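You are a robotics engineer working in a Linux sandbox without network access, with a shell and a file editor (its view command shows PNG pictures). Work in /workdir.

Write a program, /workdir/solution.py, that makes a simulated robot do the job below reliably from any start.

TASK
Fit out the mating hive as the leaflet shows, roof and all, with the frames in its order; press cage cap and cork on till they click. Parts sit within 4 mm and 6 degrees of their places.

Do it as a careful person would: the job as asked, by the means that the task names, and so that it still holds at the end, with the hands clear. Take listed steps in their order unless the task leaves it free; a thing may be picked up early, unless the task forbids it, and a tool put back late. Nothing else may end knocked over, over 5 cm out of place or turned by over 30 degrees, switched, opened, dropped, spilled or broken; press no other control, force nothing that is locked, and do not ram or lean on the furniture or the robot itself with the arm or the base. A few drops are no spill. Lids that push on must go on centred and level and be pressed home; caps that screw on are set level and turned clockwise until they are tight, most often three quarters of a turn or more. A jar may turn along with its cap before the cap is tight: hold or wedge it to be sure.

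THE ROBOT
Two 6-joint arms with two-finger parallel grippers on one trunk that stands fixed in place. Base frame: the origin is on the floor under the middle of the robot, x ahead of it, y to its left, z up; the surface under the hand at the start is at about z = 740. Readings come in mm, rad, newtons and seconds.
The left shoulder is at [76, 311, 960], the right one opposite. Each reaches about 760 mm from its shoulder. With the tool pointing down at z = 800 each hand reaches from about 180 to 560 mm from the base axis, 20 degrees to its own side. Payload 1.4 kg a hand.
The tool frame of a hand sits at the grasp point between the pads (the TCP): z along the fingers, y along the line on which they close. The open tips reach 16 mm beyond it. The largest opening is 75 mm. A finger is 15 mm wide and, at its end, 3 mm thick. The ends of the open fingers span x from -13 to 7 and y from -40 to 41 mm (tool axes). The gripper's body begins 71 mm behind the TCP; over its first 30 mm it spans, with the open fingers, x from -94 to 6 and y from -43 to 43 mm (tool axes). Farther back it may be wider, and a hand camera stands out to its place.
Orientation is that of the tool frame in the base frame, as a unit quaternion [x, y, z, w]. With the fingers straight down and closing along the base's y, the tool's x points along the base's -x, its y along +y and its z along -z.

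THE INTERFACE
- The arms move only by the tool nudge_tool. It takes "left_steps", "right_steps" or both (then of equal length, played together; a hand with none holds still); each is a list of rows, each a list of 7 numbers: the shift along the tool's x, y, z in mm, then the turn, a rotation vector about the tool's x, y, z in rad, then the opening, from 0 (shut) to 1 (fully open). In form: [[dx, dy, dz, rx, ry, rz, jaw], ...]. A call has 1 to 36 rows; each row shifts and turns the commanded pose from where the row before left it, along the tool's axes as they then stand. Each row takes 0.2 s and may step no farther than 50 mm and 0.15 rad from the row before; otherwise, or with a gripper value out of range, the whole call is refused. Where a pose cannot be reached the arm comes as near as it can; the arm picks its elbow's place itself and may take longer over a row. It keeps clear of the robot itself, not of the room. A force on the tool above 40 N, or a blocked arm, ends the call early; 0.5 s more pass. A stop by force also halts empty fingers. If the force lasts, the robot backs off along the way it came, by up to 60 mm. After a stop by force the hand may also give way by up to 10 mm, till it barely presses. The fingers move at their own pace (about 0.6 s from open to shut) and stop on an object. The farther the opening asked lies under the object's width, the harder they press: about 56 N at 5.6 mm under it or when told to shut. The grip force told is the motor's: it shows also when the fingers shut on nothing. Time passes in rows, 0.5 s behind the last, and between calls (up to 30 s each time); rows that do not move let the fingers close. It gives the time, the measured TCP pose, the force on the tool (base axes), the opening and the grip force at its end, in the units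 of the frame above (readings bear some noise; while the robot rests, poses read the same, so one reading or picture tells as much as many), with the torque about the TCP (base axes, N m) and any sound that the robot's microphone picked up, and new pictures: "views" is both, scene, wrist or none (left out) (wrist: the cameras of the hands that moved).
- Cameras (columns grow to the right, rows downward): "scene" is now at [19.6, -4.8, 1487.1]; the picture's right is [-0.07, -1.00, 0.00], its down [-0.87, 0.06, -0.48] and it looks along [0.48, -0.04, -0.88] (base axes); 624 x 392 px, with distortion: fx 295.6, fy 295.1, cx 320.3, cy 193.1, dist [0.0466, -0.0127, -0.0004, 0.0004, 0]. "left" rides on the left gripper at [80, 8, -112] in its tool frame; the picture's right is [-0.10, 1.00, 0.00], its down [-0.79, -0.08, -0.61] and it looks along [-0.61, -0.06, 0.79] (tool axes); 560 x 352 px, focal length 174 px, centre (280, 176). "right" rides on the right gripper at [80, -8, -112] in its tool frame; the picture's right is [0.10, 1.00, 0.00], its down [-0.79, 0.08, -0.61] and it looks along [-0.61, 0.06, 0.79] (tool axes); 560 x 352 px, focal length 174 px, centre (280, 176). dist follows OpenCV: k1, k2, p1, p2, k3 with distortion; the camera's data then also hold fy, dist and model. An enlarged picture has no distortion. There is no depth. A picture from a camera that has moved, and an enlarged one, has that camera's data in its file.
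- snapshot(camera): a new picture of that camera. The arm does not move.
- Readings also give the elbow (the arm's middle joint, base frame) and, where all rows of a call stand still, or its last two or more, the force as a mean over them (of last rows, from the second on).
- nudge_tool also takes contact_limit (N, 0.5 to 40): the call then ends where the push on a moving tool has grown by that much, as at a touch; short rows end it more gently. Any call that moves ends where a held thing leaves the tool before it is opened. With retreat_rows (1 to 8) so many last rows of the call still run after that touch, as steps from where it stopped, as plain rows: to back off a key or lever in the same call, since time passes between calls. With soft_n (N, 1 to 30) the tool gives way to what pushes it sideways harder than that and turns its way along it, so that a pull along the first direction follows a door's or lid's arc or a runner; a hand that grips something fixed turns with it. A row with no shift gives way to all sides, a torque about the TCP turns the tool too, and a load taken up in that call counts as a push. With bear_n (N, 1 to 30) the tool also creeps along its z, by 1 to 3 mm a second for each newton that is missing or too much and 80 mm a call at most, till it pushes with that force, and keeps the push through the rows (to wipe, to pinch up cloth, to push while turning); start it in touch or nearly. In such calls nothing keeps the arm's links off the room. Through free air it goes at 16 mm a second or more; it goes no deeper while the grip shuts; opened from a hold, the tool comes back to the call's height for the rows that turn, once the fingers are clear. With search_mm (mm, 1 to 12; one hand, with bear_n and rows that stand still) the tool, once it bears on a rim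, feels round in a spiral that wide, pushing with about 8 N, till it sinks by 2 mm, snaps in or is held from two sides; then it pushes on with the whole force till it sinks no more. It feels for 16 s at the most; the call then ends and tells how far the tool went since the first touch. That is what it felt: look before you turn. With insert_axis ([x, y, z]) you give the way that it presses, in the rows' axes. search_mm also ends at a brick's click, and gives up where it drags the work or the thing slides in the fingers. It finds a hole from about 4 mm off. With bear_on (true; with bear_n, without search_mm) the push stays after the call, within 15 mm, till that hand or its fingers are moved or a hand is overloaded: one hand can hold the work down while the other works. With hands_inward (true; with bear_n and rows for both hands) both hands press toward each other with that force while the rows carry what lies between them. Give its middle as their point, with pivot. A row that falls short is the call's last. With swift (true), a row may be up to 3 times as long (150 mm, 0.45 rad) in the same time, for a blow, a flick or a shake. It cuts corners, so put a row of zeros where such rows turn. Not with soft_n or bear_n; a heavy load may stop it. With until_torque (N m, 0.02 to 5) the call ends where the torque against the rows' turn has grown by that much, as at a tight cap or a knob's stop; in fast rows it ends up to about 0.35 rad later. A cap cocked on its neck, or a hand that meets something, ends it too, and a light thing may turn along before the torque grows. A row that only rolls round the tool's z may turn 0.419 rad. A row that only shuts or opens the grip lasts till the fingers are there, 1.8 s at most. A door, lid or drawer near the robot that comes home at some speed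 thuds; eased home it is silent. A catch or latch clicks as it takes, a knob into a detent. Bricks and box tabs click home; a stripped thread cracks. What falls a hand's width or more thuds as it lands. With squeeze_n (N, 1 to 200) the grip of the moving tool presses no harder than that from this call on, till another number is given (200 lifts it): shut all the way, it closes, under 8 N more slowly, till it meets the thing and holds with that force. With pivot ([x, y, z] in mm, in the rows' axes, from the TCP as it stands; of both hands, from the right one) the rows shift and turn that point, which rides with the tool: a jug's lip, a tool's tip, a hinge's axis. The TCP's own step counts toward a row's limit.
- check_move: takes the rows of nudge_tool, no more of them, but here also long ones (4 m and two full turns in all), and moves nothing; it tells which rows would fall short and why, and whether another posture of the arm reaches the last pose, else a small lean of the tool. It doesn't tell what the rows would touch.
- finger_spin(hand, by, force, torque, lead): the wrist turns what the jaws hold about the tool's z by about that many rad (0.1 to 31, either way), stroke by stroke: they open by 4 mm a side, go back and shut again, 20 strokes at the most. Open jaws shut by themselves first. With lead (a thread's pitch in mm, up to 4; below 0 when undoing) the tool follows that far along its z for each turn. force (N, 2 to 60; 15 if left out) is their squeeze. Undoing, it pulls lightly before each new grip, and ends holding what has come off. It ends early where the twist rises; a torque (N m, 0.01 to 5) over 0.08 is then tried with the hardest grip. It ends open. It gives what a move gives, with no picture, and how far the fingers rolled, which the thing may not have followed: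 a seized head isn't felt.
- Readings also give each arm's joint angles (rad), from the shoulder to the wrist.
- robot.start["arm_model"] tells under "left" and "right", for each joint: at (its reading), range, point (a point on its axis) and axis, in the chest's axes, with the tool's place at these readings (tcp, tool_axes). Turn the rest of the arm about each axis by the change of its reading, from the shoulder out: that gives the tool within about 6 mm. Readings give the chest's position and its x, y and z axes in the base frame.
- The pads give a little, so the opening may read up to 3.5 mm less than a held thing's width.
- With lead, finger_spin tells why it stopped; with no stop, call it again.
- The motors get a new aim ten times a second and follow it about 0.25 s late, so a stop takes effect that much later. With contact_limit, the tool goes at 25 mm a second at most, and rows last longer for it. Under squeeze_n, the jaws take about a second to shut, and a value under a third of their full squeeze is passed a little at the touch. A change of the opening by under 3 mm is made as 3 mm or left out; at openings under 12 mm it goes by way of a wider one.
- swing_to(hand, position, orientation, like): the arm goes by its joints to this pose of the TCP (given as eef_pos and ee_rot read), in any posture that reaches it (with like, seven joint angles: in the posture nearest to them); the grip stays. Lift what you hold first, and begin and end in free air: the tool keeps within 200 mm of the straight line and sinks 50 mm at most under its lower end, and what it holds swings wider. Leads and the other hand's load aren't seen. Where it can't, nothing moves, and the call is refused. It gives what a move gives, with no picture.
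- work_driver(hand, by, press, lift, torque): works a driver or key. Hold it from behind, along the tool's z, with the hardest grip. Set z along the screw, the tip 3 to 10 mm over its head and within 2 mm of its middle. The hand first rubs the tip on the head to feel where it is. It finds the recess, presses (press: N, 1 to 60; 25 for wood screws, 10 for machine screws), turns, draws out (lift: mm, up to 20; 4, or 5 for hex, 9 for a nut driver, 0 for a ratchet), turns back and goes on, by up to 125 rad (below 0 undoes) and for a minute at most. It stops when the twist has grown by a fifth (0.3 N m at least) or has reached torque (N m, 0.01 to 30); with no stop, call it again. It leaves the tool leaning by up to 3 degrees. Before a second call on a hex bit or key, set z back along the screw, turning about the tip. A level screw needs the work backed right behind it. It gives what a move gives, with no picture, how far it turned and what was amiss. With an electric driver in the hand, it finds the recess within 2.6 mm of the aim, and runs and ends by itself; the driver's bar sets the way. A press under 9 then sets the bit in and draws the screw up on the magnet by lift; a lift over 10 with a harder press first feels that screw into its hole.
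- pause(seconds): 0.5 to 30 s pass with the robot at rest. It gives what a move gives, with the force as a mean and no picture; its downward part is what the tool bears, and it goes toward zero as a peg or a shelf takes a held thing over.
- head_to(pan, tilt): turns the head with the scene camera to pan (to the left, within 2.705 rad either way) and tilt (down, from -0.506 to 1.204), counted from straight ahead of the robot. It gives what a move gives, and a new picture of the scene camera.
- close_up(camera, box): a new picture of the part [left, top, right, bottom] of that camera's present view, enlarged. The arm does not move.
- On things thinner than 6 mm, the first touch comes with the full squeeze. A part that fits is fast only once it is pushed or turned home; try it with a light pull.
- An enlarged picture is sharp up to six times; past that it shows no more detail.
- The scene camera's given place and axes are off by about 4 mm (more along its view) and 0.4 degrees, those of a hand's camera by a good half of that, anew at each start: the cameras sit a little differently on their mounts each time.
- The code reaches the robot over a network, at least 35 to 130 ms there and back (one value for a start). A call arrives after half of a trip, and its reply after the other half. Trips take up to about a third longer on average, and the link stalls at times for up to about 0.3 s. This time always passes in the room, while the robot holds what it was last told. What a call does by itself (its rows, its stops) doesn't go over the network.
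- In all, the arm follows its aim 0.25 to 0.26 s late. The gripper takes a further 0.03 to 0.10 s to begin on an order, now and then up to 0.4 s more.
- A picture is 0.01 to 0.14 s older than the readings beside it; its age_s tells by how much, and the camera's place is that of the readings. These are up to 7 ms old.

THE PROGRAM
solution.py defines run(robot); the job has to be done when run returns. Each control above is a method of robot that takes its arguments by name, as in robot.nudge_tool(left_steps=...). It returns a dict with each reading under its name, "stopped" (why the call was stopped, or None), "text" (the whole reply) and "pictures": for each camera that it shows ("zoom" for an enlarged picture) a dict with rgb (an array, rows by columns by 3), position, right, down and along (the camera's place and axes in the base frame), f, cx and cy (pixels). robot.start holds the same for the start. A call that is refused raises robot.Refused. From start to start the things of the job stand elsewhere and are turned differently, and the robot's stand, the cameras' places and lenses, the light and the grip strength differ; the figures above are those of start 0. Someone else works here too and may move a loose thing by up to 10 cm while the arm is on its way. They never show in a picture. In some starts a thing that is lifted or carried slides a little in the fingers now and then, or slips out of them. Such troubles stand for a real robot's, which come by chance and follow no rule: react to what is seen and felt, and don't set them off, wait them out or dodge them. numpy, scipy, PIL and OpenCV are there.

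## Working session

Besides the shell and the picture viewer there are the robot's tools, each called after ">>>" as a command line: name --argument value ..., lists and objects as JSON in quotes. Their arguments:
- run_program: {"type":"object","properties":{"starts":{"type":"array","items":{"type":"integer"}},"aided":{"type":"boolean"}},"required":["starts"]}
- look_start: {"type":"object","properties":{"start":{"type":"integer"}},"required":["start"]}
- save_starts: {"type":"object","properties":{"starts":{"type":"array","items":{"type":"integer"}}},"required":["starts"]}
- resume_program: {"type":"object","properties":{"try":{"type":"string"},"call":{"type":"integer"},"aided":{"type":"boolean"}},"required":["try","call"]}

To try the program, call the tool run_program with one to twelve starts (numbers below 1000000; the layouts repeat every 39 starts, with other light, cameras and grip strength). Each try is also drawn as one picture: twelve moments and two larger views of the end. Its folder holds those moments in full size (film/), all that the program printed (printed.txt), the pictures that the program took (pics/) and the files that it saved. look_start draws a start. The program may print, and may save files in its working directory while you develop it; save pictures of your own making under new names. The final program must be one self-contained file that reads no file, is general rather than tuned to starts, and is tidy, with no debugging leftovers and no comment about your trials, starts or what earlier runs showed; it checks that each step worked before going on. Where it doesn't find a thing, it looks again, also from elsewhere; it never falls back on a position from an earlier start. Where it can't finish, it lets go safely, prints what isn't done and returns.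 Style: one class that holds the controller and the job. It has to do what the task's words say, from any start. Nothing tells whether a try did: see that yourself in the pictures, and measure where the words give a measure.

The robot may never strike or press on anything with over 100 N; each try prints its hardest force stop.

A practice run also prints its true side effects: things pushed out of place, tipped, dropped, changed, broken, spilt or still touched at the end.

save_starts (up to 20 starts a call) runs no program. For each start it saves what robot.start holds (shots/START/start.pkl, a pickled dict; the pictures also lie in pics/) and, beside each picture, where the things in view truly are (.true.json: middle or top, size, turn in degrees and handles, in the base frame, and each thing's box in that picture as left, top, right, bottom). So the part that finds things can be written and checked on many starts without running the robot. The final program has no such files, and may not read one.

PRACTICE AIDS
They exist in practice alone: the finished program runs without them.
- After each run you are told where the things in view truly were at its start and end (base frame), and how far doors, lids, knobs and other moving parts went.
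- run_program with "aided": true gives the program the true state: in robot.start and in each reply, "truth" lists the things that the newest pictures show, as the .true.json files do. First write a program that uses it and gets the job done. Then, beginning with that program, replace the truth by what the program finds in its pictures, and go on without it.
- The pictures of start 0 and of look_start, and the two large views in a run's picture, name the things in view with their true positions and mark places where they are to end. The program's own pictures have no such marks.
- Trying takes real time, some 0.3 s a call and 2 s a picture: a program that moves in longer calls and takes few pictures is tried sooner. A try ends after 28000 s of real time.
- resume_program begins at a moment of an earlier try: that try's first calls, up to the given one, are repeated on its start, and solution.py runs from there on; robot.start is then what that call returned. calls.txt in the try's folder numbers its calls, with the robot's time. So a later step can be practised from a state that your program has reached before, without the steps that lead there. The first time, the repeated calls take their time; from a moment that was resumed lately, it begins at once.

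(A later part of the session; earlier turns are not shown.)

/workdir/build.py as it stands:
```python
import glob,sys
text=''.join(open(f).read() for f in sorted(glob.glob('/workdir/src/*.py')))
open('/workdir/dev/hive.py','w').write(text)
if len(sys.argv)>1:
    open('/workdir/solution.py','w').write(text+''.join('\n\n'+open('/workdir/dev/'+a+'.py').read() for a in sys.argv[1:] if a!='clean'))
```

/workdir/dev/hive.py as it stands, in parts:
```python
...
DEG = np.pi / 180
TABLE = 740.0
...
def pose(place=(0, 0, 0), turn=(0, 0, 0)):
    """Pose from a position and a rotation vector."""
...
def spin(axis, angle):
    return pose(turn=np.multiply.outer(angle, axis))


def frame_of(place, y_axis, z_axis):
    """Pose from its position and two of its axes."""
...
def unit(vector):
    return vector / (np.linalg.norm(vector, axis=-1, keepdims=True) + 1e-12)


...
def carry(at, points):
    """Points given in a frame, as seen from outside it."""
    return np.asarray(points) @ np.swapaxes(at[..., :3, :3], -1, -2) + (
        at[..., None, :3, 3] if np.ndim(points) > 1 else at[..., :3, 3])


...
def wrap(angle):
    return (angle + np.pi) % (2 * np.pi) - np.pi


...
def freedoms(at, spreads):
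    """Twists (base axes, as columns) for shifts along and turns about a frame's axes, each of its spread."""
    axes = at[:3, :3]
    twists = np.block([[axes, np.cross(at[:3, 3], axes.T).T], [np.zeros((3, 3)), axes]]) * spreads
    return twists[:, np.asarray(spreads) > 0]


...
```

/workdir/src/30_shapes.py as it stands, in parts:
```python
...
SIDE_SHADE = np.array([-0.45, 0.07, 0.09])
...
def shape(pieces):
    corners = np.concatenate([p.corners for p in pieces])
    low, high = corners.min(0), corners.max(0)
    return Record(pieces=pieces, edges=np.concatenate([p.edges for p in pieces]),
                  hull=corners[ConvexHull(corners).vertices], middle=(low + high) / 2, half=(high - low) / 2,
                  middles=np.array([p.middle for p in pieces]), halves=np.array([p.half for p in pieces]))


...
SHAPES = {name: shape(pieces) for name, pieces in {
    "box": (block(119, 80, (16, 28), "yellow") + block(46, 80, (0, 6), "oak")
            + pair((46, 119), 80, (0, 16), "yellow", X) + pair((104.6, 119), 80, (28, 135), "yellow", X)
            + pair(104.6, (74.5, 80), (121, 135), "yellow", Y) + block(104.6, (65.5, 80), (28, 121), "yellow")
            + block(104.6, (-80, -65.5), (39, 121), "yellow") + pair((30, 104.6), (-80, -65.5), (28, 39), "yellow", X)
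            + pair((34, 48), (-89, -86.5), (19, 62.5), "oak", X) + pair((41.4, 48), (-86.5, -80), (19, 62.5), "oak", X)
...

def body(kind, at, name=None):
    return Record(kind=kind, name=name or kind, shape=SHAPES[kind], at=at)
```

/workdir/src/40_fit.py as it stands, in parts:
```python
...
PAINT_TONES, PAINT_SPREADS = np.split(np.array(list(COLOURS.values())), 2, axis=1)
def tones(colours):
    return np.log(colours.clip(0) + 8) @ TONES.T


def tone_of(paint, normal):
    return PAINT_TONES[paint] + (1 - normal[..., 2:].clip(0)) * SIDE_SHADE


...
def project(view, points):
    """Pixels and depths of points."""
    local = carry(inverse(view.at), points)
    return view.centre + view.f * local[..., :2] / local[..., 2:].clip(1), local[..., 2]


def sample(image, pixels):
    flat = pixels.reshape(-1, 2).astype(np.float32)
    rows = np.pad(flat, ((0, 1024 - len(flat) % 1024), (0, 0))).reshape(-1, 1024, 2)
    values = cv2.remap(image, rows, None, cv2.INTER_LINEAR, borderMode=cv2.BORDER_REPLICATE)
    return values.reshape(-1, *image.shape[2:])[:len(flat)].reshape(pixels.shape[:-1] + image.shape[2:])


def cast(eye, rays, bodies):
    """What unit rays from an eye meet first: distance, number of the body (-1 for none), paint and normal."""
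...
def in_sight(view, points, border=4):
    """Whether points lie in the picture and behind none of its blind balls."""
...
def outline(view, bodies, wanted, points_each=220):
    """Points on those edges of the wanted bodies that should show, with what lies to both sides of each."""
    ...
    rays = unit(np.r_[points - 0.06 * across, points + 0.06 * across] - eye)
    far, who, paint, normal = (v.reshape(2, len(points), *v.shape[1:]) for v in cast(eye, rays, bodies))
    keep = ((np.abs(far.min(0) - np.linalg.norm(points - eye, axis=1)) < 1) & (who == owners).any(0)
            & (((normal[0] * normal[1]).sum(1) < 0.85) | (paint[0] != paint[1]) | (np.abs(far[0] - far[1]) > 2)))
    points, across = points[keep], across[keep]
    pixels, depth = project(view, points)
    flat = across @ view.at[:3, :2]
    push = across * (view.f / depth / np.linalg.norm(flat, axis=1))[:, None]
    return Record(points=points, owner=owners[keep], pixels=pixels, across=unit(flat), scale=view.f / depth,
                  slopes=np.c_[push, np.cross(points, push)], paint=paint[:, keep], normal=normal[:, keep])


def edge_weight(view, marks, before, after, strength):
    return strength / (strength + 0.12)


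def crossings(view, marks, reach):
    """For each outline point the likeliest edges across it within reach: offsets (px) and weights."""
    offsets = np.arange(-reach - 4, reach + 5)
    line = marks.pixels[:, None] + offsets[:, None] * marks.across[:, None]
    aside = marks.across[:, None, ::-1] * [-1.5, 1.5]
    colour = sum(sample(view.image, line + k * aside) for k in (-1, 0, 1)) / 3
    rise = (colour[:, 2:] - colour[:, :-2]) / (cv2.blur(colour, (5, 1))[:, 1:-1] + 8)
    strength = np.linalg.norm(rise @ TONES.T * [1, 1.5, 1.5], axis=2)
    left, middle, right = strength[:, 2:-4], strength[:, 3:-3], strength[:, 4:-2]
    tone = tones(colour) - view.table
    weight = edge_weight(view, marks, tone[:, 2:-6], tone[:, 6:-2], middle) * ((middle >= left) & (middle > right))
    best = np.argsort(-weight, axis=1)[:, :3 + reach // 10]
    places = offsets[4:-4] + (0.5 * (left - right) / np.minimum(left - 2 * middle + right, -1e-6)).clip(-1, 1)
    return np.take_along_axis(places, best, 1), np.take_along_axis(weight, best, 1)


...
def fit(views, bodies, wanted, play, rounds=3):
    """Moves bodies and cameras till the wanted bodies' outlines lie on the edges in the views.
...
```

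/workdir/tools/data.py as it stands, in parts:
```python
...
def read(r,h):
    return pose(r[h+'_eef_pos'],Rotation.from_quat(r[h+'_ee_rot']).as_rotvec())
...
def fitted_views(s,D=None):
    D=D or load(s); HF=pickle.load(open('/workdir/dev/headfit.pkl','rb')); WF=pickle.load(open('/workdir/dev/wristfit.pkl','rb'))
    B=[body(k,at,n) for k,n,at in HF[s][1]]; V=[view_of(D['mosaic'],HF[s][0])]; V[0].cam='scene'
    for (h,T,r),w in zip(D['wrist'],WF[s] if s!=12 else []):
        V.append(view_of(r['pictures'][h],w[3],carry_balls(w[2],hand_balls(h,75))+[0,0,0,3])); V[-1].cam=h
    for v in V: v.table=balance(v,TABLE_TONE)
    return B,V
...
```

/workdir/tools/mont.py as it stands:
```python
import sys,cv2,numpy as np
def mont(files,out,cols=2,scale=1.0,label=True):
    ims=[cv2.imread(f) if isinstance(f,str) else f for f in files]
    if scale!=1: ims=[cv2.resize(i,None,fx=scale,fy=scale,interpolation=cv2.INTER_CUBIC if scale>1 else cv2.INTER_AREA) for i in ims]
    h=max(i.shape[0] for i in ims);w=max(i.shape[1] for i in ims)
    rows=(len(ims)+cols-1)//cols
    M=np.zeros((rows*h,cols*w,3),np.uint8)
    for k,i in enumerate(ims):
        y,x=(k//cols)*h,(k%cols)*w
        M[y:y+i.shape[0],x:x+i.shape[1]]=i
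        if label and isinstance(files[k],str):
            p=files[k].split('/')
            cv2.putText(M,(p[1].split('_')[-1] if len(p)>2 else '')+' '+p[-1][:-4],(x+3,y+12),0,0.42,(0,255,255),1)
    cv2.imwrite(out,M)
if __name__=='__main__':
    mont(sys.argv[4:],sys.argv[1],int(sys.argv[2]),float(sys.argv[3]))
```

```bash
cd /workdir && python3 - <<'EOF'
s=open('src/40_fit.py').read()
a=s.index('def edge_weight'); b=s.index('def crossings')
s=s[:a]+'''def edge_weight(marks, before, after, strength):
    """How much a step in tone looks like the edge that the outline expects there."""
    wanted, spreads = tone_of(marks.paint, marks.normal)[:, :, None], PAINT_SPREADS[marks.paint][:, :, None]
    step, seen = wanted[1] - wanted[0], (after - before) * [1, 3, 3]
    misfit = np.log1p((((np.array([before, after]) - wanted) / (spreads + 0.15 * np.abs(step))) ** 2).mean(-1)).sum(0)
    step = step * [1, 3, 3]
    alike = (seen * step).sum(-1) / (np.linalg.norm(seen, axis=-1) + 0.03) / (np.linalg.norm(step, axis=-1) + 0.15)
    return 1 / (1 + np.exp(4.1 - 8 * strength / (strength + 0.1) + 0.8 * misfit - 1.3 * alike))


'''+s[b:]
s=s.replace("edge_weight(view, marks, tone","edge_weight(marks, tone")
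s=s.replace("return Record(points=points, owner=owners[keep],","return Record(points=points, tangents=unit(tangents[keep]), owner=owners[keep],")
open('src/40_fit.py','w').write(s)
s=open('src/30_shapes.py').read()
s=s.replace('''def body(kind''','''SYMMETRY = {"box": 1, "guard": 1, "landing board": 1, "crown board": 1, "leaflet": 1, "cap": 24, "cork": 24}


def likenesses(kind):
    """The turns about its own upright axis that leave a thing as it was."""
    count = SYMMETRY.get(kind, 2)
    return spin(Z, np.arange(count) * 2 * np.pi / count)


def resting(kind, turn, height=TABLE):
    """A thing turned in a way and set down on a level."""
    at = pose(turn=np.array(turn) * DEG)
    at[:3, 3] = -carry(at, SHAPES[kind].middle) * [1, 1, 0]
    at[2, 3] = height - carry(at, SHAPES[kind].hull)[:, 2].min()
    return at


def body(kind''')
open('src/30_shapes.py','w').write(s)
EOF
cat > src/50_find.py <<'EOF'
# ---------------------------------------------------------------- finding things in pictures

def colour_odds(tone, paint, side):
    """Log odds that a tone is that of a paint on a level or an upright face, and not background."""
    def density(middle, spread):
        return np.exp(-0.5 * (((tone - middle) / spread) ** 2).sum(-1)) / np.prod(spread, axis=-1)

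    background = 0.7 * density(PAINT_TONES[0], PAINT_SPREADS[0]) + 40
    own = density(PAINT_TONES[paint] + np.multiply.outer(side, SIDE_SHADE), PAINT_SPREADS[paint])
    return np.log(own / background + 0.15).clip(max=2)


def faces(view, bodies, thing, count):
    """Points spread over what shows of a body's faces: where, their paint, and whether they are upright."""
    corners = project(view, carry(thing.at, thing.shape.hull))[0].clip(-2000, 3000)
    steps = np.arange(8 * count)[:, None] * [0.7549, 0.5698] % 1
    pixels = corners.min(0) + steps * np.ptp(corners, axis=0)
    rays = unit(np.c_[(pixels - view.centre) / view.f, np.ones(len(pixels))]) @ view.at[:3, :3].T
    rays = rays[cast(view.at[:3, 3], rays, [thing])[1] == 0][:count]
    far, who, paint, normal = cast(view.at[:3, 3], rays, [thing] + [other for other in bodies if other is not thing])
    points = view.at[:3, 3] + far[:, None] * rays
    seen = (who == 0) & in_sight(view, points)
    return Record(points=points[seen], paint=paint[seen], side=normal[seen, 2] < 0.5, share=seen.sum() / max(len(rays), 1))


def proof(views, bodies, thing):
    """How well the views bear a body out: by edges and by colour (each about 0 to 1), and how much of it shows."""
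    edges, colours, share = [], [], 0
    for view in views:
        marks, face = outline(view, bodies, [thing], 120), faces(view, bodies, thing, 150)
        if len(marks.points) and len(face.points):
            places, weights = crossings(view, marks, 4)
            edges += list((weights * np.exp(-0.5 * places ** 2 / (1 + (0.6 * marks.scale[:, None]) ** 2))).max(1))
            seen = tones(sample(view.image, project(view, face.points)[0])) - view.table
            off = (seen - PAINT_TONES[face.paint] - np.outer(face.side, SIDE_SHADE)) / PAINT_SPREADS[face.paint]
            colours += list(1 / (1 + ((off ** 2).mean(1) / 3) ** 2))
            share = max(share, face.share)
    return Record(edges=sum(edges) / (len(edges) + 4), colour=sum(colours) / (len(colours) + 4), share=share)


def clues(view, known, spots):
    """A coarse copy of a view, with its tones and its edges by direction; what known bodies cover is blank."""
    shrink = min(1, 0.7 * np.median(np.linalg.norm(spots - view.at[:3, 3], axis=1)) / view.f)
    image = cv2.resize(view.image, None, fx=shrink, fy=shrink, interpolation=cv2.INTER_AREA)
    small = Record(at=view.at, f=view.f * shrink, centre=(view.centre + 0.5) * shrink - 0.5)
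    covered = np.zeros(image.shape[:2], np.uint8)
    covered[[0, -1]] = covered[:, [0, -1]] = 1
    for thing in known:
        for part in thing.shape.pieces:
            pixels, depth = project(small, carry(thing.at, part.corners))
            if depth.min() > 5:
                cv2.fillConvexPoly(covered, cv2.convexHull(pixels.round().astype(np.int32)), 1)
    for pixel, depth, radius in zip(*project(small, view.blind[:, :3]), view.blind[:, 3]):
        if depth > radius:
            cv2.circle(covered, tuple(int(v) for v in pixel), int(radius * small.f / depth), 1, -1)
    small.free = 1 - cv2.dilate(covered, np.ones((5, 5), np.uint8))
    small.tone = (tones(image) - view.table).astype(np.float32)
    gx, gy = (cv2.Sobel(small.tone * np.float32([1, 2, 2]), -1, *order) / 4 for order in ((1, 0), (0, 1)))
    xx, yy, xy = (gx * gx).sum(-1), (gy * gy).sum(-1), (gx * gy).sum(-1)
    strength, angle = np.sqrt(xx + yy), np.arctan2(2 * xy, xx - yy)
    strength = strength ** 2 / (strength ** 2 + 0.015) * small.free
    small.edges = [strength * np.exp(3 * np.cos(angle - k * np.float32(np.pi / 4)) - 3) for k in range(8)]
    return small


def candidates(view, known, kind, rests, near, reach):
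    """The poses, resting in one of the given ways within reach of a place, that suit a view best."""
    radius = np.linalg.norm(SHAPES[kind].half)
    step = np.clip(radius / 11, 3, 9)
    spots = np.array(list(product(*[np.arange(c - r, c + r + 1, step) for c, r in zip(near, reach)], [0])))
    pixels, depth = project(view, spots + [0, 0, TABLE])
    spots = spots[(depth > 40) & ((pixels > -20) & (pixels < view.size + 20)).all(1)]
    if not len(spots):
        return []
    small = clues(view, known, spots + [0, 0, TABLE])
    disc = cv2.getStructuringElement(cv2.MORPH_ELLIPSE, (int(0.6 * step) * 2 + 1,) * 2)
    maps = [cv2.blur(cv2.dilate(edge, disc), (3, 3)) for edge in small.edges]
    clutter = 0.12 + 0.8 * np.mean(maps, axis=0)
    maps = [2 * (edge - clutter) * small.free for edge in maps]
    paints = sorted({part.paint for part in SHAPES[kind].pieces})
    maps += [0.5 * colour_odds(small.tone, paint, side) * small.free for paint in paints for side in (0, 1)]
    maps, (height, width) = np.array(maps, np.float32).ravel(), small.free.shape
    lens = np.array([[small.f, 0, small.centre[0] + 0.5], [0, small.f, small.centre[1] + 0.5], [0, 0, 1]])
    lens, eye, found = lens @ view.at[:3, :3].T, view.at[:3, 3], []
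    sight = eye - spots - [0, 0, TABLE]
    cells = np.round(unit(sight)[:, :2] / 0.35) @ [1, 100]
    for rest in rests:
        sweep = 2 * np.pi / (len(likenesses(kind)) if rest[2, 2] > 0.99 else 1)
        yaws = np.linspace(0, sweep, int(np.ceil(sweep * radius / step / 1.5)), endpoint=False)
        patterns = {}
        for cell in np.unique(cells):
            here = spots[cells == cell]
            base, toward = ((here - eye) @ lens.T).astype(np.float32), unit(sight[cells == cell].mean(0))
            for yaw in yaws:
                key = round(wrap(np.arctan2(toward[1], toward[0]) - yaw) / 0.4), round(np.arcsin(toward[2]) / 0.25)
                if key not in patterns:
                    patterns[key] = pattern(kind, rest, key[0] * 0.4, key[1] * 0.25)
                marks, face = patterns[key]
                turned = spin(Z, yaw)
                ends = project(small, carry(turned, np.array([marks[0], marks[0] + marks[1]])) + here.mean(0))[0]
                layer = np.r_[np.round(np.arctan2(*(ends[1] - ends[0]).T[::-1]) * 8 / np.pi + 4) % 8,
                              8 + 2 * np.searchsorted(paints, face.paint) + face.side].astype(np.int32)
                own = (carry(turned, np.r_[marks[0], face.points]) @ lens.T).astype(np.float32)
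                nearness = 1 / np.maximum(own[:, 2:] + base[:, 2], 1)
                column, row = (((own[:, k, None] + base[:, k]) * nearness).clip(0, size - 1).astype(np.int32)
                               for k, size in enumerate((width, height)))
                score = maps.take(row * width + column + (layer * height * width)[:, None]).mean(0)
                found += [(score[i], pose(here[i]) @ turned @ rest) for i in np.argsort(-score)[:2] if score[i] > 0.02]
    hull, best = SHAPES[kind].hull, []
    for _, at in sorted(found, key=lambda entry: -entry[0])[:200]:
        if all(mismatch(kind, at, other) > 2.5 * step for other in best):
            best.append(at)
    return best


def pattern(kind, rest, azimuth, elevation):
    """Some edge points (with their directions) and face points of a resting thing, as seen from a direction."""
    thing = body(kind, rest)
    toward = np.array([np.cos(azimuth) * np.cos(elevation), np.sin(azimuth) * np.cos(elevation), np.sin(elevation)])
    view = Record(at=frame_of(carry(rest, thing.shape.middle) + 700 * toward, np.cross(toward, [0.01, 0, 1]), -toward),
                  f=1400, centre=np.full(2, 1000.0), size=np.full(2, 2000), blind=np.zeros((0, 4)))
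    marks = outline(view, [thing], [thing], 60)
    some = np.linspace(0, len(marks.points) - 1, 40).astype(int)
    return (marks.points[some], marks.tangents[some]), faces(view, [thing], thing, 24)


def mismatch(kind, first, second):
    """How far the corners of a thing lie apart in two poses, allowing for its symmetry."""
    hull = SHAPES[kind].hull
    return np.linalg.norm(carry(first @ likenesses(kind), hull) - carry(second, hull), axis=-1).max(-1).min()


def on_table(thing, shift, turn):
    """The play of a thing that may slide and turn on its support."""
    return [thing], freedoms(pose(carry(thing.at, thing.shape.middle)), [shift, shift, 0, 0, 0, turn])


def search(views, known, kind, rests, near, reach, tries=5):
    """The best supported pose of a thing near a place, with its proof; None if nothing there resembles it."""
    best = None
    for view in views:
        for at in candidates(view, known, kind, rests, near, reach)[:tries]:
            thing = body(kind, at)
            radius = np.linalg.norm(thing.shape.half)
            fit(views, known + [thing], [thing], [on_table(thing, 4, 5 / radius)], rounds=2)
            thing.proof = proof(views, known + [thing], thing)
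            if best is None or credit(thing.proof) > credit(best.proof):
                best = thing
    return best


def credit(shown):
    return shown.edges * shown.colour ** 0.5 * min(1, 0.5 + shown.share)


EOF
cat > tools/t7.py <<'EOF'
from data import *
ORDER=['box','roof','crown board','leaflet','foundation frame','honey frame','brood frame','brood frame','rack','feeder','parts block','cap','cage','guard','cork','landing board','float']
def rests(k):
    if 'frame' in k: return [resting(k,(0,0,0),750)]
    if k=='feeder': return [resting(k,(0,0,0),750),resting(k,(0,0,0))]
    if k=='guard': return [resting(k,(60,0,0))]
    return [resting(k,(0,0,0))]
for s in map(int,sys.argv[1:]):
    B,V=fitted_views(s); v=V[0]; known=[]; line=''; T=[]
    for k in ORDER:
        t=time.time(); b=search([v],known,k,rests(k),(560,0),(380,620)); T.append(time.time()-t)
        tr=[o for o in B if o.kind==k]; e=min([mismatch(k,b.at,o.at) for o in tr]+[999]) if b else 999
        line+=' %s%s'%(k[:4],'%.2f/%.2f/%.1f'%(b.proof.edges,b.proof.colour,b.proof.share) if b else '-')+('' if e<3 else '!%d'%e+('(%.1f)'%proof([v],B,tr[0]).share if tr else ''))
        if b and credit(b.proof)>.3: b.name+=str(len(known)); known.append(b)
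    print(s,'%.0fs'%sum(T),line)
print(np.array(T))
EOF
python3 build.py; python3 tools/t7.py 0 1 2
```

```text
0 15s  box0.63/0.78/1.0 roof0.69/0.89/1.0 crow0.63/0.87/1.0 leaf0.73/0.69/0.4!999 foun0.44/0.65/1.0!80(0.6) hone0.51/0.75/0.7 broo0.42/0.58/1.0 broo0.45/0.58/0.7!39(0.9) rack0.45/0.77/0.6 feed0.76/0.84/1.0 part0.78/0.84/0.6 cap0.76/0.88/1.0 cage0.63/0.92/0.5 guar0.71/0.94/1.0 cork0.70/0.83/1.0 land0.52/0.66/0.9 floa0.25/0.89/1.0!534(0.0)
1 15s  box0.64/0.80/1.0 roof0.64/0.84/1.0 crow0.64/0.80/1.0 leaf0.11/0.77/1.0!962(0.1) foun0.43/0.59/1.0 hone0.52/0.59/0.8!79(0.8) broo0.42/0.59/1.0 broo0.23/0.45/1.0!156(0.8) rack0.45/0.50/0.7 feed0.79/0.73/0.9 part0.68/0.79/0.7 cap0.78/0.88/1.0 cage0.49/0.87/1.0 guar0.56/0.95/1.0!156(0.0) cork0.67/0.89/1.0 land0.34/0.65/0.1!441(0.0) floa0.56/0.82/1.0
2 14s  box0.65/0.76/1.0 roof0.66/0.85/1.0 crow0.66/0.84/1.0 leaf0.72/0.70/0.3!464(0.3) foun0.45/0.68/1.0 hone0.56/0.62/0.7!80(0.7) broo0.42/0.51/1.0 broo0.48/0.63/0.8!40(0.8) rack0.50/0.51/0.5 feed0.66/0.78/0.8!11(0.9) part0.79/0.86/1.0 cap0.33/0.05/0.2!337(0.0) cage0.70/0.94/1.0 guar0.27/0.96/0.8!736(0.0) cork0.60/0.44/1.0 land0.52/0.73/1.0 floa0.59/0.83/1.0
[1.27 0.76 1.14 1.24 0.66 0.7  0.68 0.69 0.88 0.82 0.74 0.32 0.98 1.16 0.36 0.95 0.66]
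```

```bash
cd /workdir && ls -la . src dev tools && wc -l src/*.py
```

```text
.:
total 52
drwxr-xr-x 10 agent agent 4096 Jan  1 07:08 .
drwxr-xr-x 22 root  root  4096 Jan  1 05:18 ..
-rw-r--r--  1 agent agent  296 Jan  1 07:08 build.py
drwxr-xr-x  3 agent agent 4096 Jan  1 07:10 dev
drwxr-xr-x  2 agent agent 4096 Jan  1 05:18 pics
drwxr-xr-x 38 agent agent 4096 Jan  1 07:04 runs
drwxr-xr-x 42 agent agent 4096 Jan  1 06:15 shots
-rw-r--r--  1 agent agent 3506 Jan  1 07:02 solution.py
drwxr-xr-x  2 agent agent 4096 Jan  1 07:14 src
drwxr-xr-x  3 agent agent 4096 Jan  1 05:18 start0
drwxr-xr-x  2 agent agent 4096 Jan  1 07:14 tools
drwxr-xr-x  2 agent agent 4096 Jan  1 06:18 view

dev:
total 188
drwxr-xr-x  3 agent agent  4096 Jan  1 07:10 .
drwxr-xr-x 10 agent agent  4096 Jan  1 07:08 ..
drwxr-xr-x  2 agent agent  4096 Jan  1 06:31 __pycache__
-rw-r--r--  1 agent agent 57724 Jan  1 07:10 headfit.pkl
-rw-r--r--  1 agent agent 36113 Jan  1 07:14 hive.py
-rw-r--r--  1 agent agent  6162 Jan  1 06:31 kin.py
-rw-r--r--  1 agent agent  3451 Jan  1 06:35 parts.py
-rw-r--r--  1 agent agent  5857 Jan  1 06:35 vis.py
-rw-r--r--  1 agent agent 57966 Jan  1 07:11 wristfit.pkl

src:
total 56
drwxr-xr-x  2 agent agent  4096 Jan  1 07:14 .
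drwxr-xr-x 10 agent agent  4096 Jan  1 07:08 ..
-rw-r--r--  1 agent agent  2744 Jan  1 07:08 10_geometry.py
-rw-r--r--  1 agent agent  4544 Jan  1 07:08 20_arm.py
-rw-r--r--  1 agent agent  6738 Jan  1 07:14 30_shapes.py
-rw-r--r--  1 agent agent 12883 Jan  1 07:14 40_fit.py
-rw-r--r--  1 agent agent  9204 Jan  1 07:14 50_find.py

tools:
total 68
drwxr-xr-x  2 agent agent 4096 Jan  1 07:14 .
drwxr-xr-x 10 agent agent 4096 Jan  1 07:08 ..
-rw-r--r--  1 agent agent 2695 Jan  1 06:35 bundle.py
-rw-r--r--  1 agent agent 3208 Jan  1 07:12 data.py
-rw-r--r--  1 agent agent 1602 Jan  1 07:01 fr.py
-rw-r--r--  1 agent agent  598 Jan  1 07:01 fr2.py
-rw-r--r--  1 agent agent 2302 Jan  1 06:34 meas.py
-rw-r--r--  1 agent agent  844 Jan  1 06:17 mont.py
-rw-r--r--  1 agent agent  508 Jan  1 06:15 sum.py
-rw-r--r--  1 agent agent  740 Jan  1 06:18 sum2.py
-rw-r--r--  1 agent agent  628 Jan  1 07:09 t1.py
-rw-r--r--  1 agent agent 1014 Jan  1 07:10 t2.py
-rw-r--r--  1 agent agent 1711 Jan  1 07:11 t3.py
-rw-r--r--  1 agent agent  603 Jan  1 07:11 t4.py
-rw-r--r--  1 agent agent 1467 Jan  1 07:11 t5.py
-rw-r--r--  1 agent agent 1685 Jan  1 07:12 t6.py
-rw-r--r--  1 agent agent 1045 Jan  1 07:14 t7.py
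   92 src/10_geometry.py
   87 src/20_arm.py
  121 src/30_shapes.py
  228 src/40_fit.py
  155 src/50_find.py
  683 total
```

```bash
cd /workdir && cat src/10_geometry.py src/20_arm.py src/30_shapes.py
```

```text
"""Fits out a mating hive with two arms.

Every part is known by its shape. The cameras find the shapes, a planner picks grasps and paths
that keep clear of them, and each step is checked in pictures before the next one begins.
Lengths are in mm, angles in rad, poses are 4x4 matrices (often stacked).
"""
from itertools import product
from types import SimpleNamespace as Record

import cv2
import numpy as np
from scipy.linalg import expm
from scipy.spatial import ConvexHull
from scipy.spatial.transform import Rotation

X, Y, Z = np.eye(3)
DEG = np.pi / 180
TABLE = 740.0


# ---------------------------------------------------------------- poses

def pose(place=(0, 0, 0), turn=(0, 0, 0)):
    """Pose from a position and a rotation vector."""
    place, turn = np.broadcast_arrays(np.asarray(place, float), np.asarray(turn, float))
    out = np.zeros(place.shape[:-1] + (4, 4))
    out[..., :3, :3] = Rotation.from_rotvec(turn.reshape(-1, 3).copy()).as_matrix().reshape(place.shape + (3,))
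    out[..., :3, 3] = place
    out[..., 3, 3] = 1
    return out


def spin(axis, angle):
    return pose(turn=np.multiply.outer(angle, axis))


def frame_of(place, y_axis, z_axis):
    """Pose from its position and two of its axes."""
    z_axis = unit(z_axis)
    x_axis = unit(np.cross(y_axis, z_axis))
    out = pose(place)
    out[:3, :3] = np.c_[x_axis, np.cross(z_axis, x_axis), z_axis]
    return out


def unit(vector):
    return vector / (np.linalg.norm(vector, axis=-1, keepdims=True) + 1e-12)


def inverse(at):
    return np.linalg.inv(at)


def carry(at, points):
    """Points given in a frame, as seen from outside it."""
    return np.asarray(points) @ np.swapaxes(at[..., :3, :3], -1, -2) + (
        at[..., None, :3, 3] if np.ndim(points) > 1 else at[..., :3, 3])


def turn_of(at):
    return Rotation.from_matrix(at[..., :3, :3]).as_rotvec()


def heading(at):
    return np.arctan2(at[..., 1, 0], at[..., 0, 0])


def wrap(angle):
    return (angle + np.pi) % (2 * np.pi) - np.pi


def between(start, end, share):
    """Poses part of the way from one pose to another."""
    share = np.asarray(share)[..., None]
    out = start @ pose(turn=share * turn_of(inverse(start) @ end))
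    out[..., :3, 3] = start[:3, 3] + share * (end[:3, 3] - start[:3, 3])
    return out


def freedoms(at, spreads):
    """Twists (base axes, as columns) for shifts along and turns about a frame's axes, each of its spread."""
    axes = at[:3, :3]
    twists = np.block([[axes, np.cross(at[:3, 3], axes.T).T], [np.zeros((3, 3)), axes]]) * spreads
    return twists[:, np.asarray(spreads) > 0]


def motion(twist):
    rate = np.zeros((4, 4))
    rate[:3, :3], rate[:3, 3] = np.cross(twist[3:], np.eye(3)).T, twist[:3]
    return expm(rate)


# ---------------------------------------------------------------- the arms

SIDE = {"left": 1, "right": -1}
OTHER = {"left": "right", "right": "left"}
UPPER_ARM, FOREARM, WRIST_LINK, ELBOW_CRANK = 264.0, 252.25, 74.0, 0.24
WRIST_TO_TCP = np.array([44, 0, 166.3])
JOINT_LOW = np.array([-2.5, -1.536, 0.035, -1.536, -1.536, -2.059])
JOINT_HIGH = np.array([2.5, 2.059, 3.054, 1.536, 1.536, 2.059])
FULL_OPENING = 75.0


def shoulder(hand):
    return np.array([60, 300 * SIDE[hand], 960.0])


def arm_points(hand, q):
    """Shoulder, elbow and the two wrist joints for joint angles (yaw, shoulder, elbow, pitch, lean, roll)."""
    upper = np.pi / 2 - q[..., 1]
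    slopes = np.stack([0 * upper, upper, upper + ELBOW_CRANK - q[..., 2], upper - q[..., 2] - q[..., 3]], -1)
    lengths = np.array([20, UPPER_ARM, FOREARM, WRIST_LINK])
    out, up = np.cumsum(lengths * np.cos(slopes), -1), np.cumsum(lengths * np.sin(slopes), -1)
    return shoulder(hand) + np.stack([out * np.cos(q[..., :1]), out * np.sin(q[..., :1]), up], -1)


def forward(hand, q):
    """Tool pose for joint angles."""
    at = (spin(Z, q[..., 0]) @ spin(Y, q[..., 1] + q[..., 2] + q[..., 3] - np.pi) @ spin(X, q[..., 4])
          @ spin(Y, np.pi) @ spin(Z, q[..., 5]))
    at[..., :3, 3] = arm_points(hand, q)[..., 3, :] + at[..., :3, :3] @ WRIST_TO_TCP
    return at


def solve(hand, at):
    """Joint angles for a tool pose, and the room (rad) they leave to the nearest limit; below 0 if out of reach."""
    axes = at[..., :3, :3]
    wrist = at[..., :3, 3] - axes @ WRIST_TO_TCP - shoulder(hand)
    yaw = np.arctan2(wrist[..., 1], wrist[..., 0])
    cos, sin = np.cos(yaw)[..., None], np.sin(yaw)[..., None]
    ahead, aside = cos * axes[..., 0, :] + sin * axes[..., 1, :], cos * axes[..., 1, :] - sin * axes[..., 0, :]
    slope = np.arctan2(axes[..., 2, 2], ahead[..., 2])
    out = np.hypot(wrist[..., 0], wrist[..., 1]) - 20 - WRIST_LINK * np.cos(slope)
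    up = wrist[..., 2] - WRIST_LINK * np.sin(slope)
    stretch = (out ** 2 + up ** 2 - UPPER_ARM ** 2 - FOREARM ** 2) / (2 * UPPER_ARM * FOREARM)
    bend = np.arccos(stretch.clip(-1, 1))
    upper = np.arctan2(up, out) + np.arctan2(FOREARM * np.sin(bend), UPPER_ARM + FOREARM * np.cos(bend))
    q = np.stack([yaw, np.pi / 2 - upper, bend + ELBOW_CRANK, wrap(upper - bend - ELBOW_CRANK - slope),
                  np.arcsin(aside[..., 2].clip(-1, 1)), np.arctan2(aside[..., 0], aside[..., 1])], -1)
    return q, np.minimum(np.minimum(q - JOINT_LOW, JOINT_HIGH - q).min(-1), 1.2 * (1 - stretch))


def joint_twists(hand, q):
    """The twist (base axes, as columns) that each joint gives the tool."""
    at, (base, elbow, pitch, wrist) = forward(hand, q), arm_points(hand, q)
    aside = np.array([-np.sin(q[0]), np.cos(q[0]), 0])
    axes = np.array([Z, aside, aside, aside, np.cross(aside, unit(pitch - wrist)), at[:3, 2]])
    return np.c_[np.cross([shoulder(hand), base, elbow, pitch, wrist, wrist], axes), axes].T


FINGER = [(x, z, radius) for z, radius, xs in (
    (14.5, 1.5, (4.5, 0, -4.5)), (7, 2, (4, -4, -13)), (-1, 2.7, (3.5, -5, -14, -22)), (-10, 4.2, (2, -9, -20, -30)),
    (-21, 6.8, (0, -13, -26, -39)), (-33, 9.5, (-3, -20, -37, -54)), (-48, 12, (-5, -24, -44, -64, -84))) for x in xs]


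def hand_balls(hand, opening):
    """Balls (x, y, z, radius; tool axes) that fill the fingers, the gripper's body and its camera."""
    return np.array([(x, side * (opening / 2 + radius), z, radius) for x, z, radius in FINGER for side in (1, -1)]
                    + [(x, y, -69, 14) for x in (-6, -31, -57, -82) for y in (-30, 0, 30)]
                    + [(-44, 0, z, 32) for z in (-100, -135, -166)]
                    + [(x, 0, -117, 9) for x in (0, 20, 40, 60)]
                    + [(-82, 0, -92, 16), (81, 8 * SIDE[hand], -116, 18)], float)


def arm_balls(hand, q):
    """Balls (base frame) that fill the links from the shoulder to the wrist."""
    points = arm_points(hand, q)
    along = [(0, 0.3, 42), (0, 0.55, 42), (0, 0.8, 42), (0, 1, 48), (1, 0.2, 45), (1, 0.4, 42), (1, 0.6, 40),
             (1, 0.8, 38), (1, 1, 42), (2, 0.6, 38)]
    link, share, radius = (np.array(column) for column in zip(*along))
    middle = points[..., link, :] + share[:, None] * (points[..., link + 1, :] - points[..., link, :])
    return np.concatenate([middle, np.broadcast_to(radius[:, None], middle.shape[:-1] + (1,))], -1)


def carry_balls(at, balls):
    middle = carry(at, balls[:, :3])
    return np.concatenate([middle, np.broadcast_to(balls[:, 3:], middle.shape[:-1] + (1,))], -1)


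# ---------------------------------------------------------------- shapes of the things
# A shape is a list of convex pieces. Its origin lies in the middle of its foot.

# Lightness and two hues of a face that looks up, counted from the table's; then how much each varies.
COLOURS = {
    "table": (0, 0, 0, 0.22, 0.035, 0.04), "yellow": (0.45, -0.18, 0.13, 0.33, 0.05, 0.09),
    "wood": (0.46, -0.075, -0.035, 0.2, 0.03, 0.035), "ply": (0.46, -0.14, -0.1, 0.22, 0.035, 0.04),
    "oak": (0.22, -0.03, 0.01, 0.25, 0.04, 0.05), "dark": (-0.45, 0.01, -0.1, 0.3, 0.07, 0.08),
    "comb": (-0.5, 0, 0.15, 0.4, 0.1, 0.12), "green": (0, -0.8, -0.25, 0.4, 0.2, 0.07),
    "white": (0.7, -0.28, -0.29, 0.33, 0.04, 0.05), "red": (-0.1, 0.75, -0.02, 0.25, 0.17, 0.12),
    "cork": (0.39, -0.07, -0.03, 0.15, 0.025, 0.03), "steel": (0.45, -0.26, -0.27, 0.42, 0.08, 0.09),
    "zinc": (0.32, -0.32, -0.33, 0.25, 0.04, 0.05), "paper": (0.7, -0.26, -0.26, 0.3, 0.04, 0.05),
    "lemon": (0.53, -0.15, 0.41, 0.15, 0.04, 0.1), "orange": (0.18, 0.45, 0.34, 0.15, 0.07, 0.1),
    "brown": (-0.39, 0.05, -0.05, 0.2, 0.05, 0.06)}
SIDE_SHADE = np.array([-0.45, 0.07, 0.09])
PAINT = {name: number for number, name in enumerate(COLOURS)}


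def piece(corners, colour):
    corners = np.array(corners, float)
    equations = ConvexHull(corners).equations
    planes = equations[np.unique(equations.round(4) + 0.0, axis=0, return_index=True)[1]]
    touches = np.abs(corners @ planes[:, :3].T + planes[:, 3]) < 0.01
    edges = [(corners[i], corners[j], *planes[touches[i] & touches[j], :3][:2])
             for i in range(len(corners)) for j in range(i) if (touches[i] & touches[j]).sum() > 1]
    low, high = corners.min(0), corners.max(0)
    return Record(corners=corners, planes=planes, edges=np.array(edges), paint=PAINT[colour],
                  middle=(low + high) / 2, half=(high - low) / 2)


def block(xs, ys, zs, colour):
    return [piece(list(product(*[(-v, v) if np.isscalar(v) else v for v in (xs, ys)], zs)), colour)]


def pair(xs, ys, zs, colour, axis):
    """A block and its mirror image across an axis."""
    first = block(xs, ys, zs, colour)
    return first + [piece(first[0].corners * (1 - 2 * axis), colour)]


def drum(rings, colour):
    angles = np.arange(20) * 18 * DEG
    return [piece([(r * np.cos(a), r * np.sin(a), z) for z, r in rings for a in angles], colour)]


def sheet(xs, ys, zs, hole_xs, hole_ys, colour):
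    """A board with a square hole."""
    return (block((xs[0], hole_xs[0]), ys, zs, colour) + block((hole_xs[1], xs[1]), ys, zs, colour)
            + block(hole_xs, (ys[0], hole_ys[0]), zs, colour) + block(hole_xs, (hole_ys[1], ys[1]), zs, colour))


def comb_frame(label):
    return (block(9.5, 73, (84, 94), "wood") + block(9.5, 53, (0, 8), "wood") + block(7, 53, (8, 84), "comb")
            + pair(9.5, (53, 59), (0, 84), "wood", Y) + block(9, 34.5, (94, 94.1), label))


def shape(pieces):
    corners = np.concatenate([p.corners for p in pieces])
    low, high = corners.min(0), corners.max(0)
    return Record(pieces=pieces, edges=np.concatenate([p.edges for p in pieces]),
                  hull=corners[ConvexHull(corners).vertices], middle=(low + high) / 2, half=(high - low) / 2,
                  middles=np.array([p.middle for p in pieces]), halves=np.array([p.half for p in pieces]))


TEETH = [(x - 5.5, x + 5.5) for x in -97.7 + 35.1 * np.arange(5)] + [(101, 104.6)]
CAGE_SLOT, CORK_HOLE, PLY = (-27.0, -37.4), (75.6, 41.5), 4.7

SHAPES = {name: shape(pieces) for name, pieces in {
    "box": (block(119, 80, (16, 28), "yellow") + block(46, 80, (0, 6), "oak")
            + pair((46, 119), 80, (0, 16), "yellow", X) + pair((104.6, 119), 80, (28, 135), "yellow", X)
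            + pair(104.6, (74.5, 80), (121, 135), "yellow", Y) + block(104.6, (65.5, 80), (28, 121), "yellow")
            + block(104.6, (-80, -65.5), (39, 121), "yellow") + pair((30, 104.6), (-80, -65.5), (28, 39), "yellow", X)
            + pair((34, 48), (-89, -86.5), (19, 62.5), "oak", X) + pair((41.4, 48), (-86.5, -80), (19, 62.5), "oak", X)
            + [tooth for xs in TEETH for tooth in pair(xs, (65.8, 74.5), (121, 129), "steel", Y)]),
    "guard": block(40, (-4, 0), (0, 56), "steel") + block(4, (-26, -4), (38, 56), "steel"),
    "landing board": block(45, 39.5, (0, 9), "wood") + block(7, (-37, -23), (9, 26), "wood"),
    "foundation frame": comb_frame("lemon"),
    "brood frame": comb_frame("brown"),
    "honey frame": comb_frame("orange"),
    "feeder": (pair((19.5, 23), 58, (0, 94), "green", X) + pair(19.5, (54.5, 58), (0, 94), "green", Y)
               + pair(23, (58, 73), (84, 94), "green", Y) + block(19.5, 54.5, (0, 3), "green")),
    "float": block(17, 52, (0, 4), "oak") + drum([(4, 5.7), (84, 5.7)], "wood"),
    "crown board": (pair(119, (72.5, 80), (PLY, 30), "wood", Y) + pair((111.5, 119), 72.5, (PLY, 30), "wood", X)
                    + block(111.5, 5.5, (PLY, 28), "wood")
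                    + sheet((-119, 119), (-80, 0), (0, PLY), CAGE_SLOT[0] + np.array([-6.5, 6.5]),
                            CAGE_SLOT[1] + np.array([-17.8, 17.8]), "ply")
                    + sheet((-119, 119), (0, 80), (0, PLY), CORK_HOLE[0] + np.array([-12.5, 12.5]),
                            CORK_HOLE[1] + np.array([-12.5, 12.5]), "ply")),
    "cage": block(6, 17, (0, 56), "white") + block(9, 20, (56, 65), "white") + drum([(65, 5.7), (73, 5.7)], "white"),
    "cap": drum([(0, 9.5), (12, 9.5)], "red"),
    "cork": drum([(0, 12), (10, 12)], "cork") + drum([(10, 17.8), (24, 17.8)], "cork"),
    "roof": (block(129, 90, (0, 42), "yellow") + block(129.5, 90.5, (42, 45), "zinc")
             + block(59, 8.5, (45, 66), "wood")),
    "rack": (block(125, 74, (0, 6), "dark") + pair(125, (63, 74), (84, 94), "dark", Y)
             + pair((115, 125), (63, 74), (6, 84), "dark", X) + pair((115, 125), (-74, -63), (6, 84), "dark", X)),
    "parts block": block(50, 45, (0, 24), "dark"),
    "leaflet": [piece([(x, y, z) for x in (-210, 210) for y, z in ((-96.5, 0), (38, 265), (96.5, 0))], "paper")],
}.items()}


SYMMETRY = {"box": 1, "guard": 1, "landing board": 1, "crown board": 1, "leaflet": 1, "cap": 24, "cork": 24}


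def likenesses(kind):
    """The turns about its own upright axis that leave a thing as it was."""
    count = SYMMETRY.get(kind, 2)
    return spin(Z, np.arange(count) * 2 * np.pi / count)


def resting(kind, turn, height=TABLE):
    """A thing turned in a way and set down on a level."""
    at = pose(turn=np.array(turn) * DEG)
    at[:3, 3] = -carry(at, SHAPES[kind].middle) * [1, 1, 0]
    at[2, 3] = height - carry(at, SHAPES[kind].hull)[:, 2].min()
    return at


def body(kind, at, name=None):
    return Record(kind=kind, name=name or kind, shape=SHAPES[kind], at=at)
```

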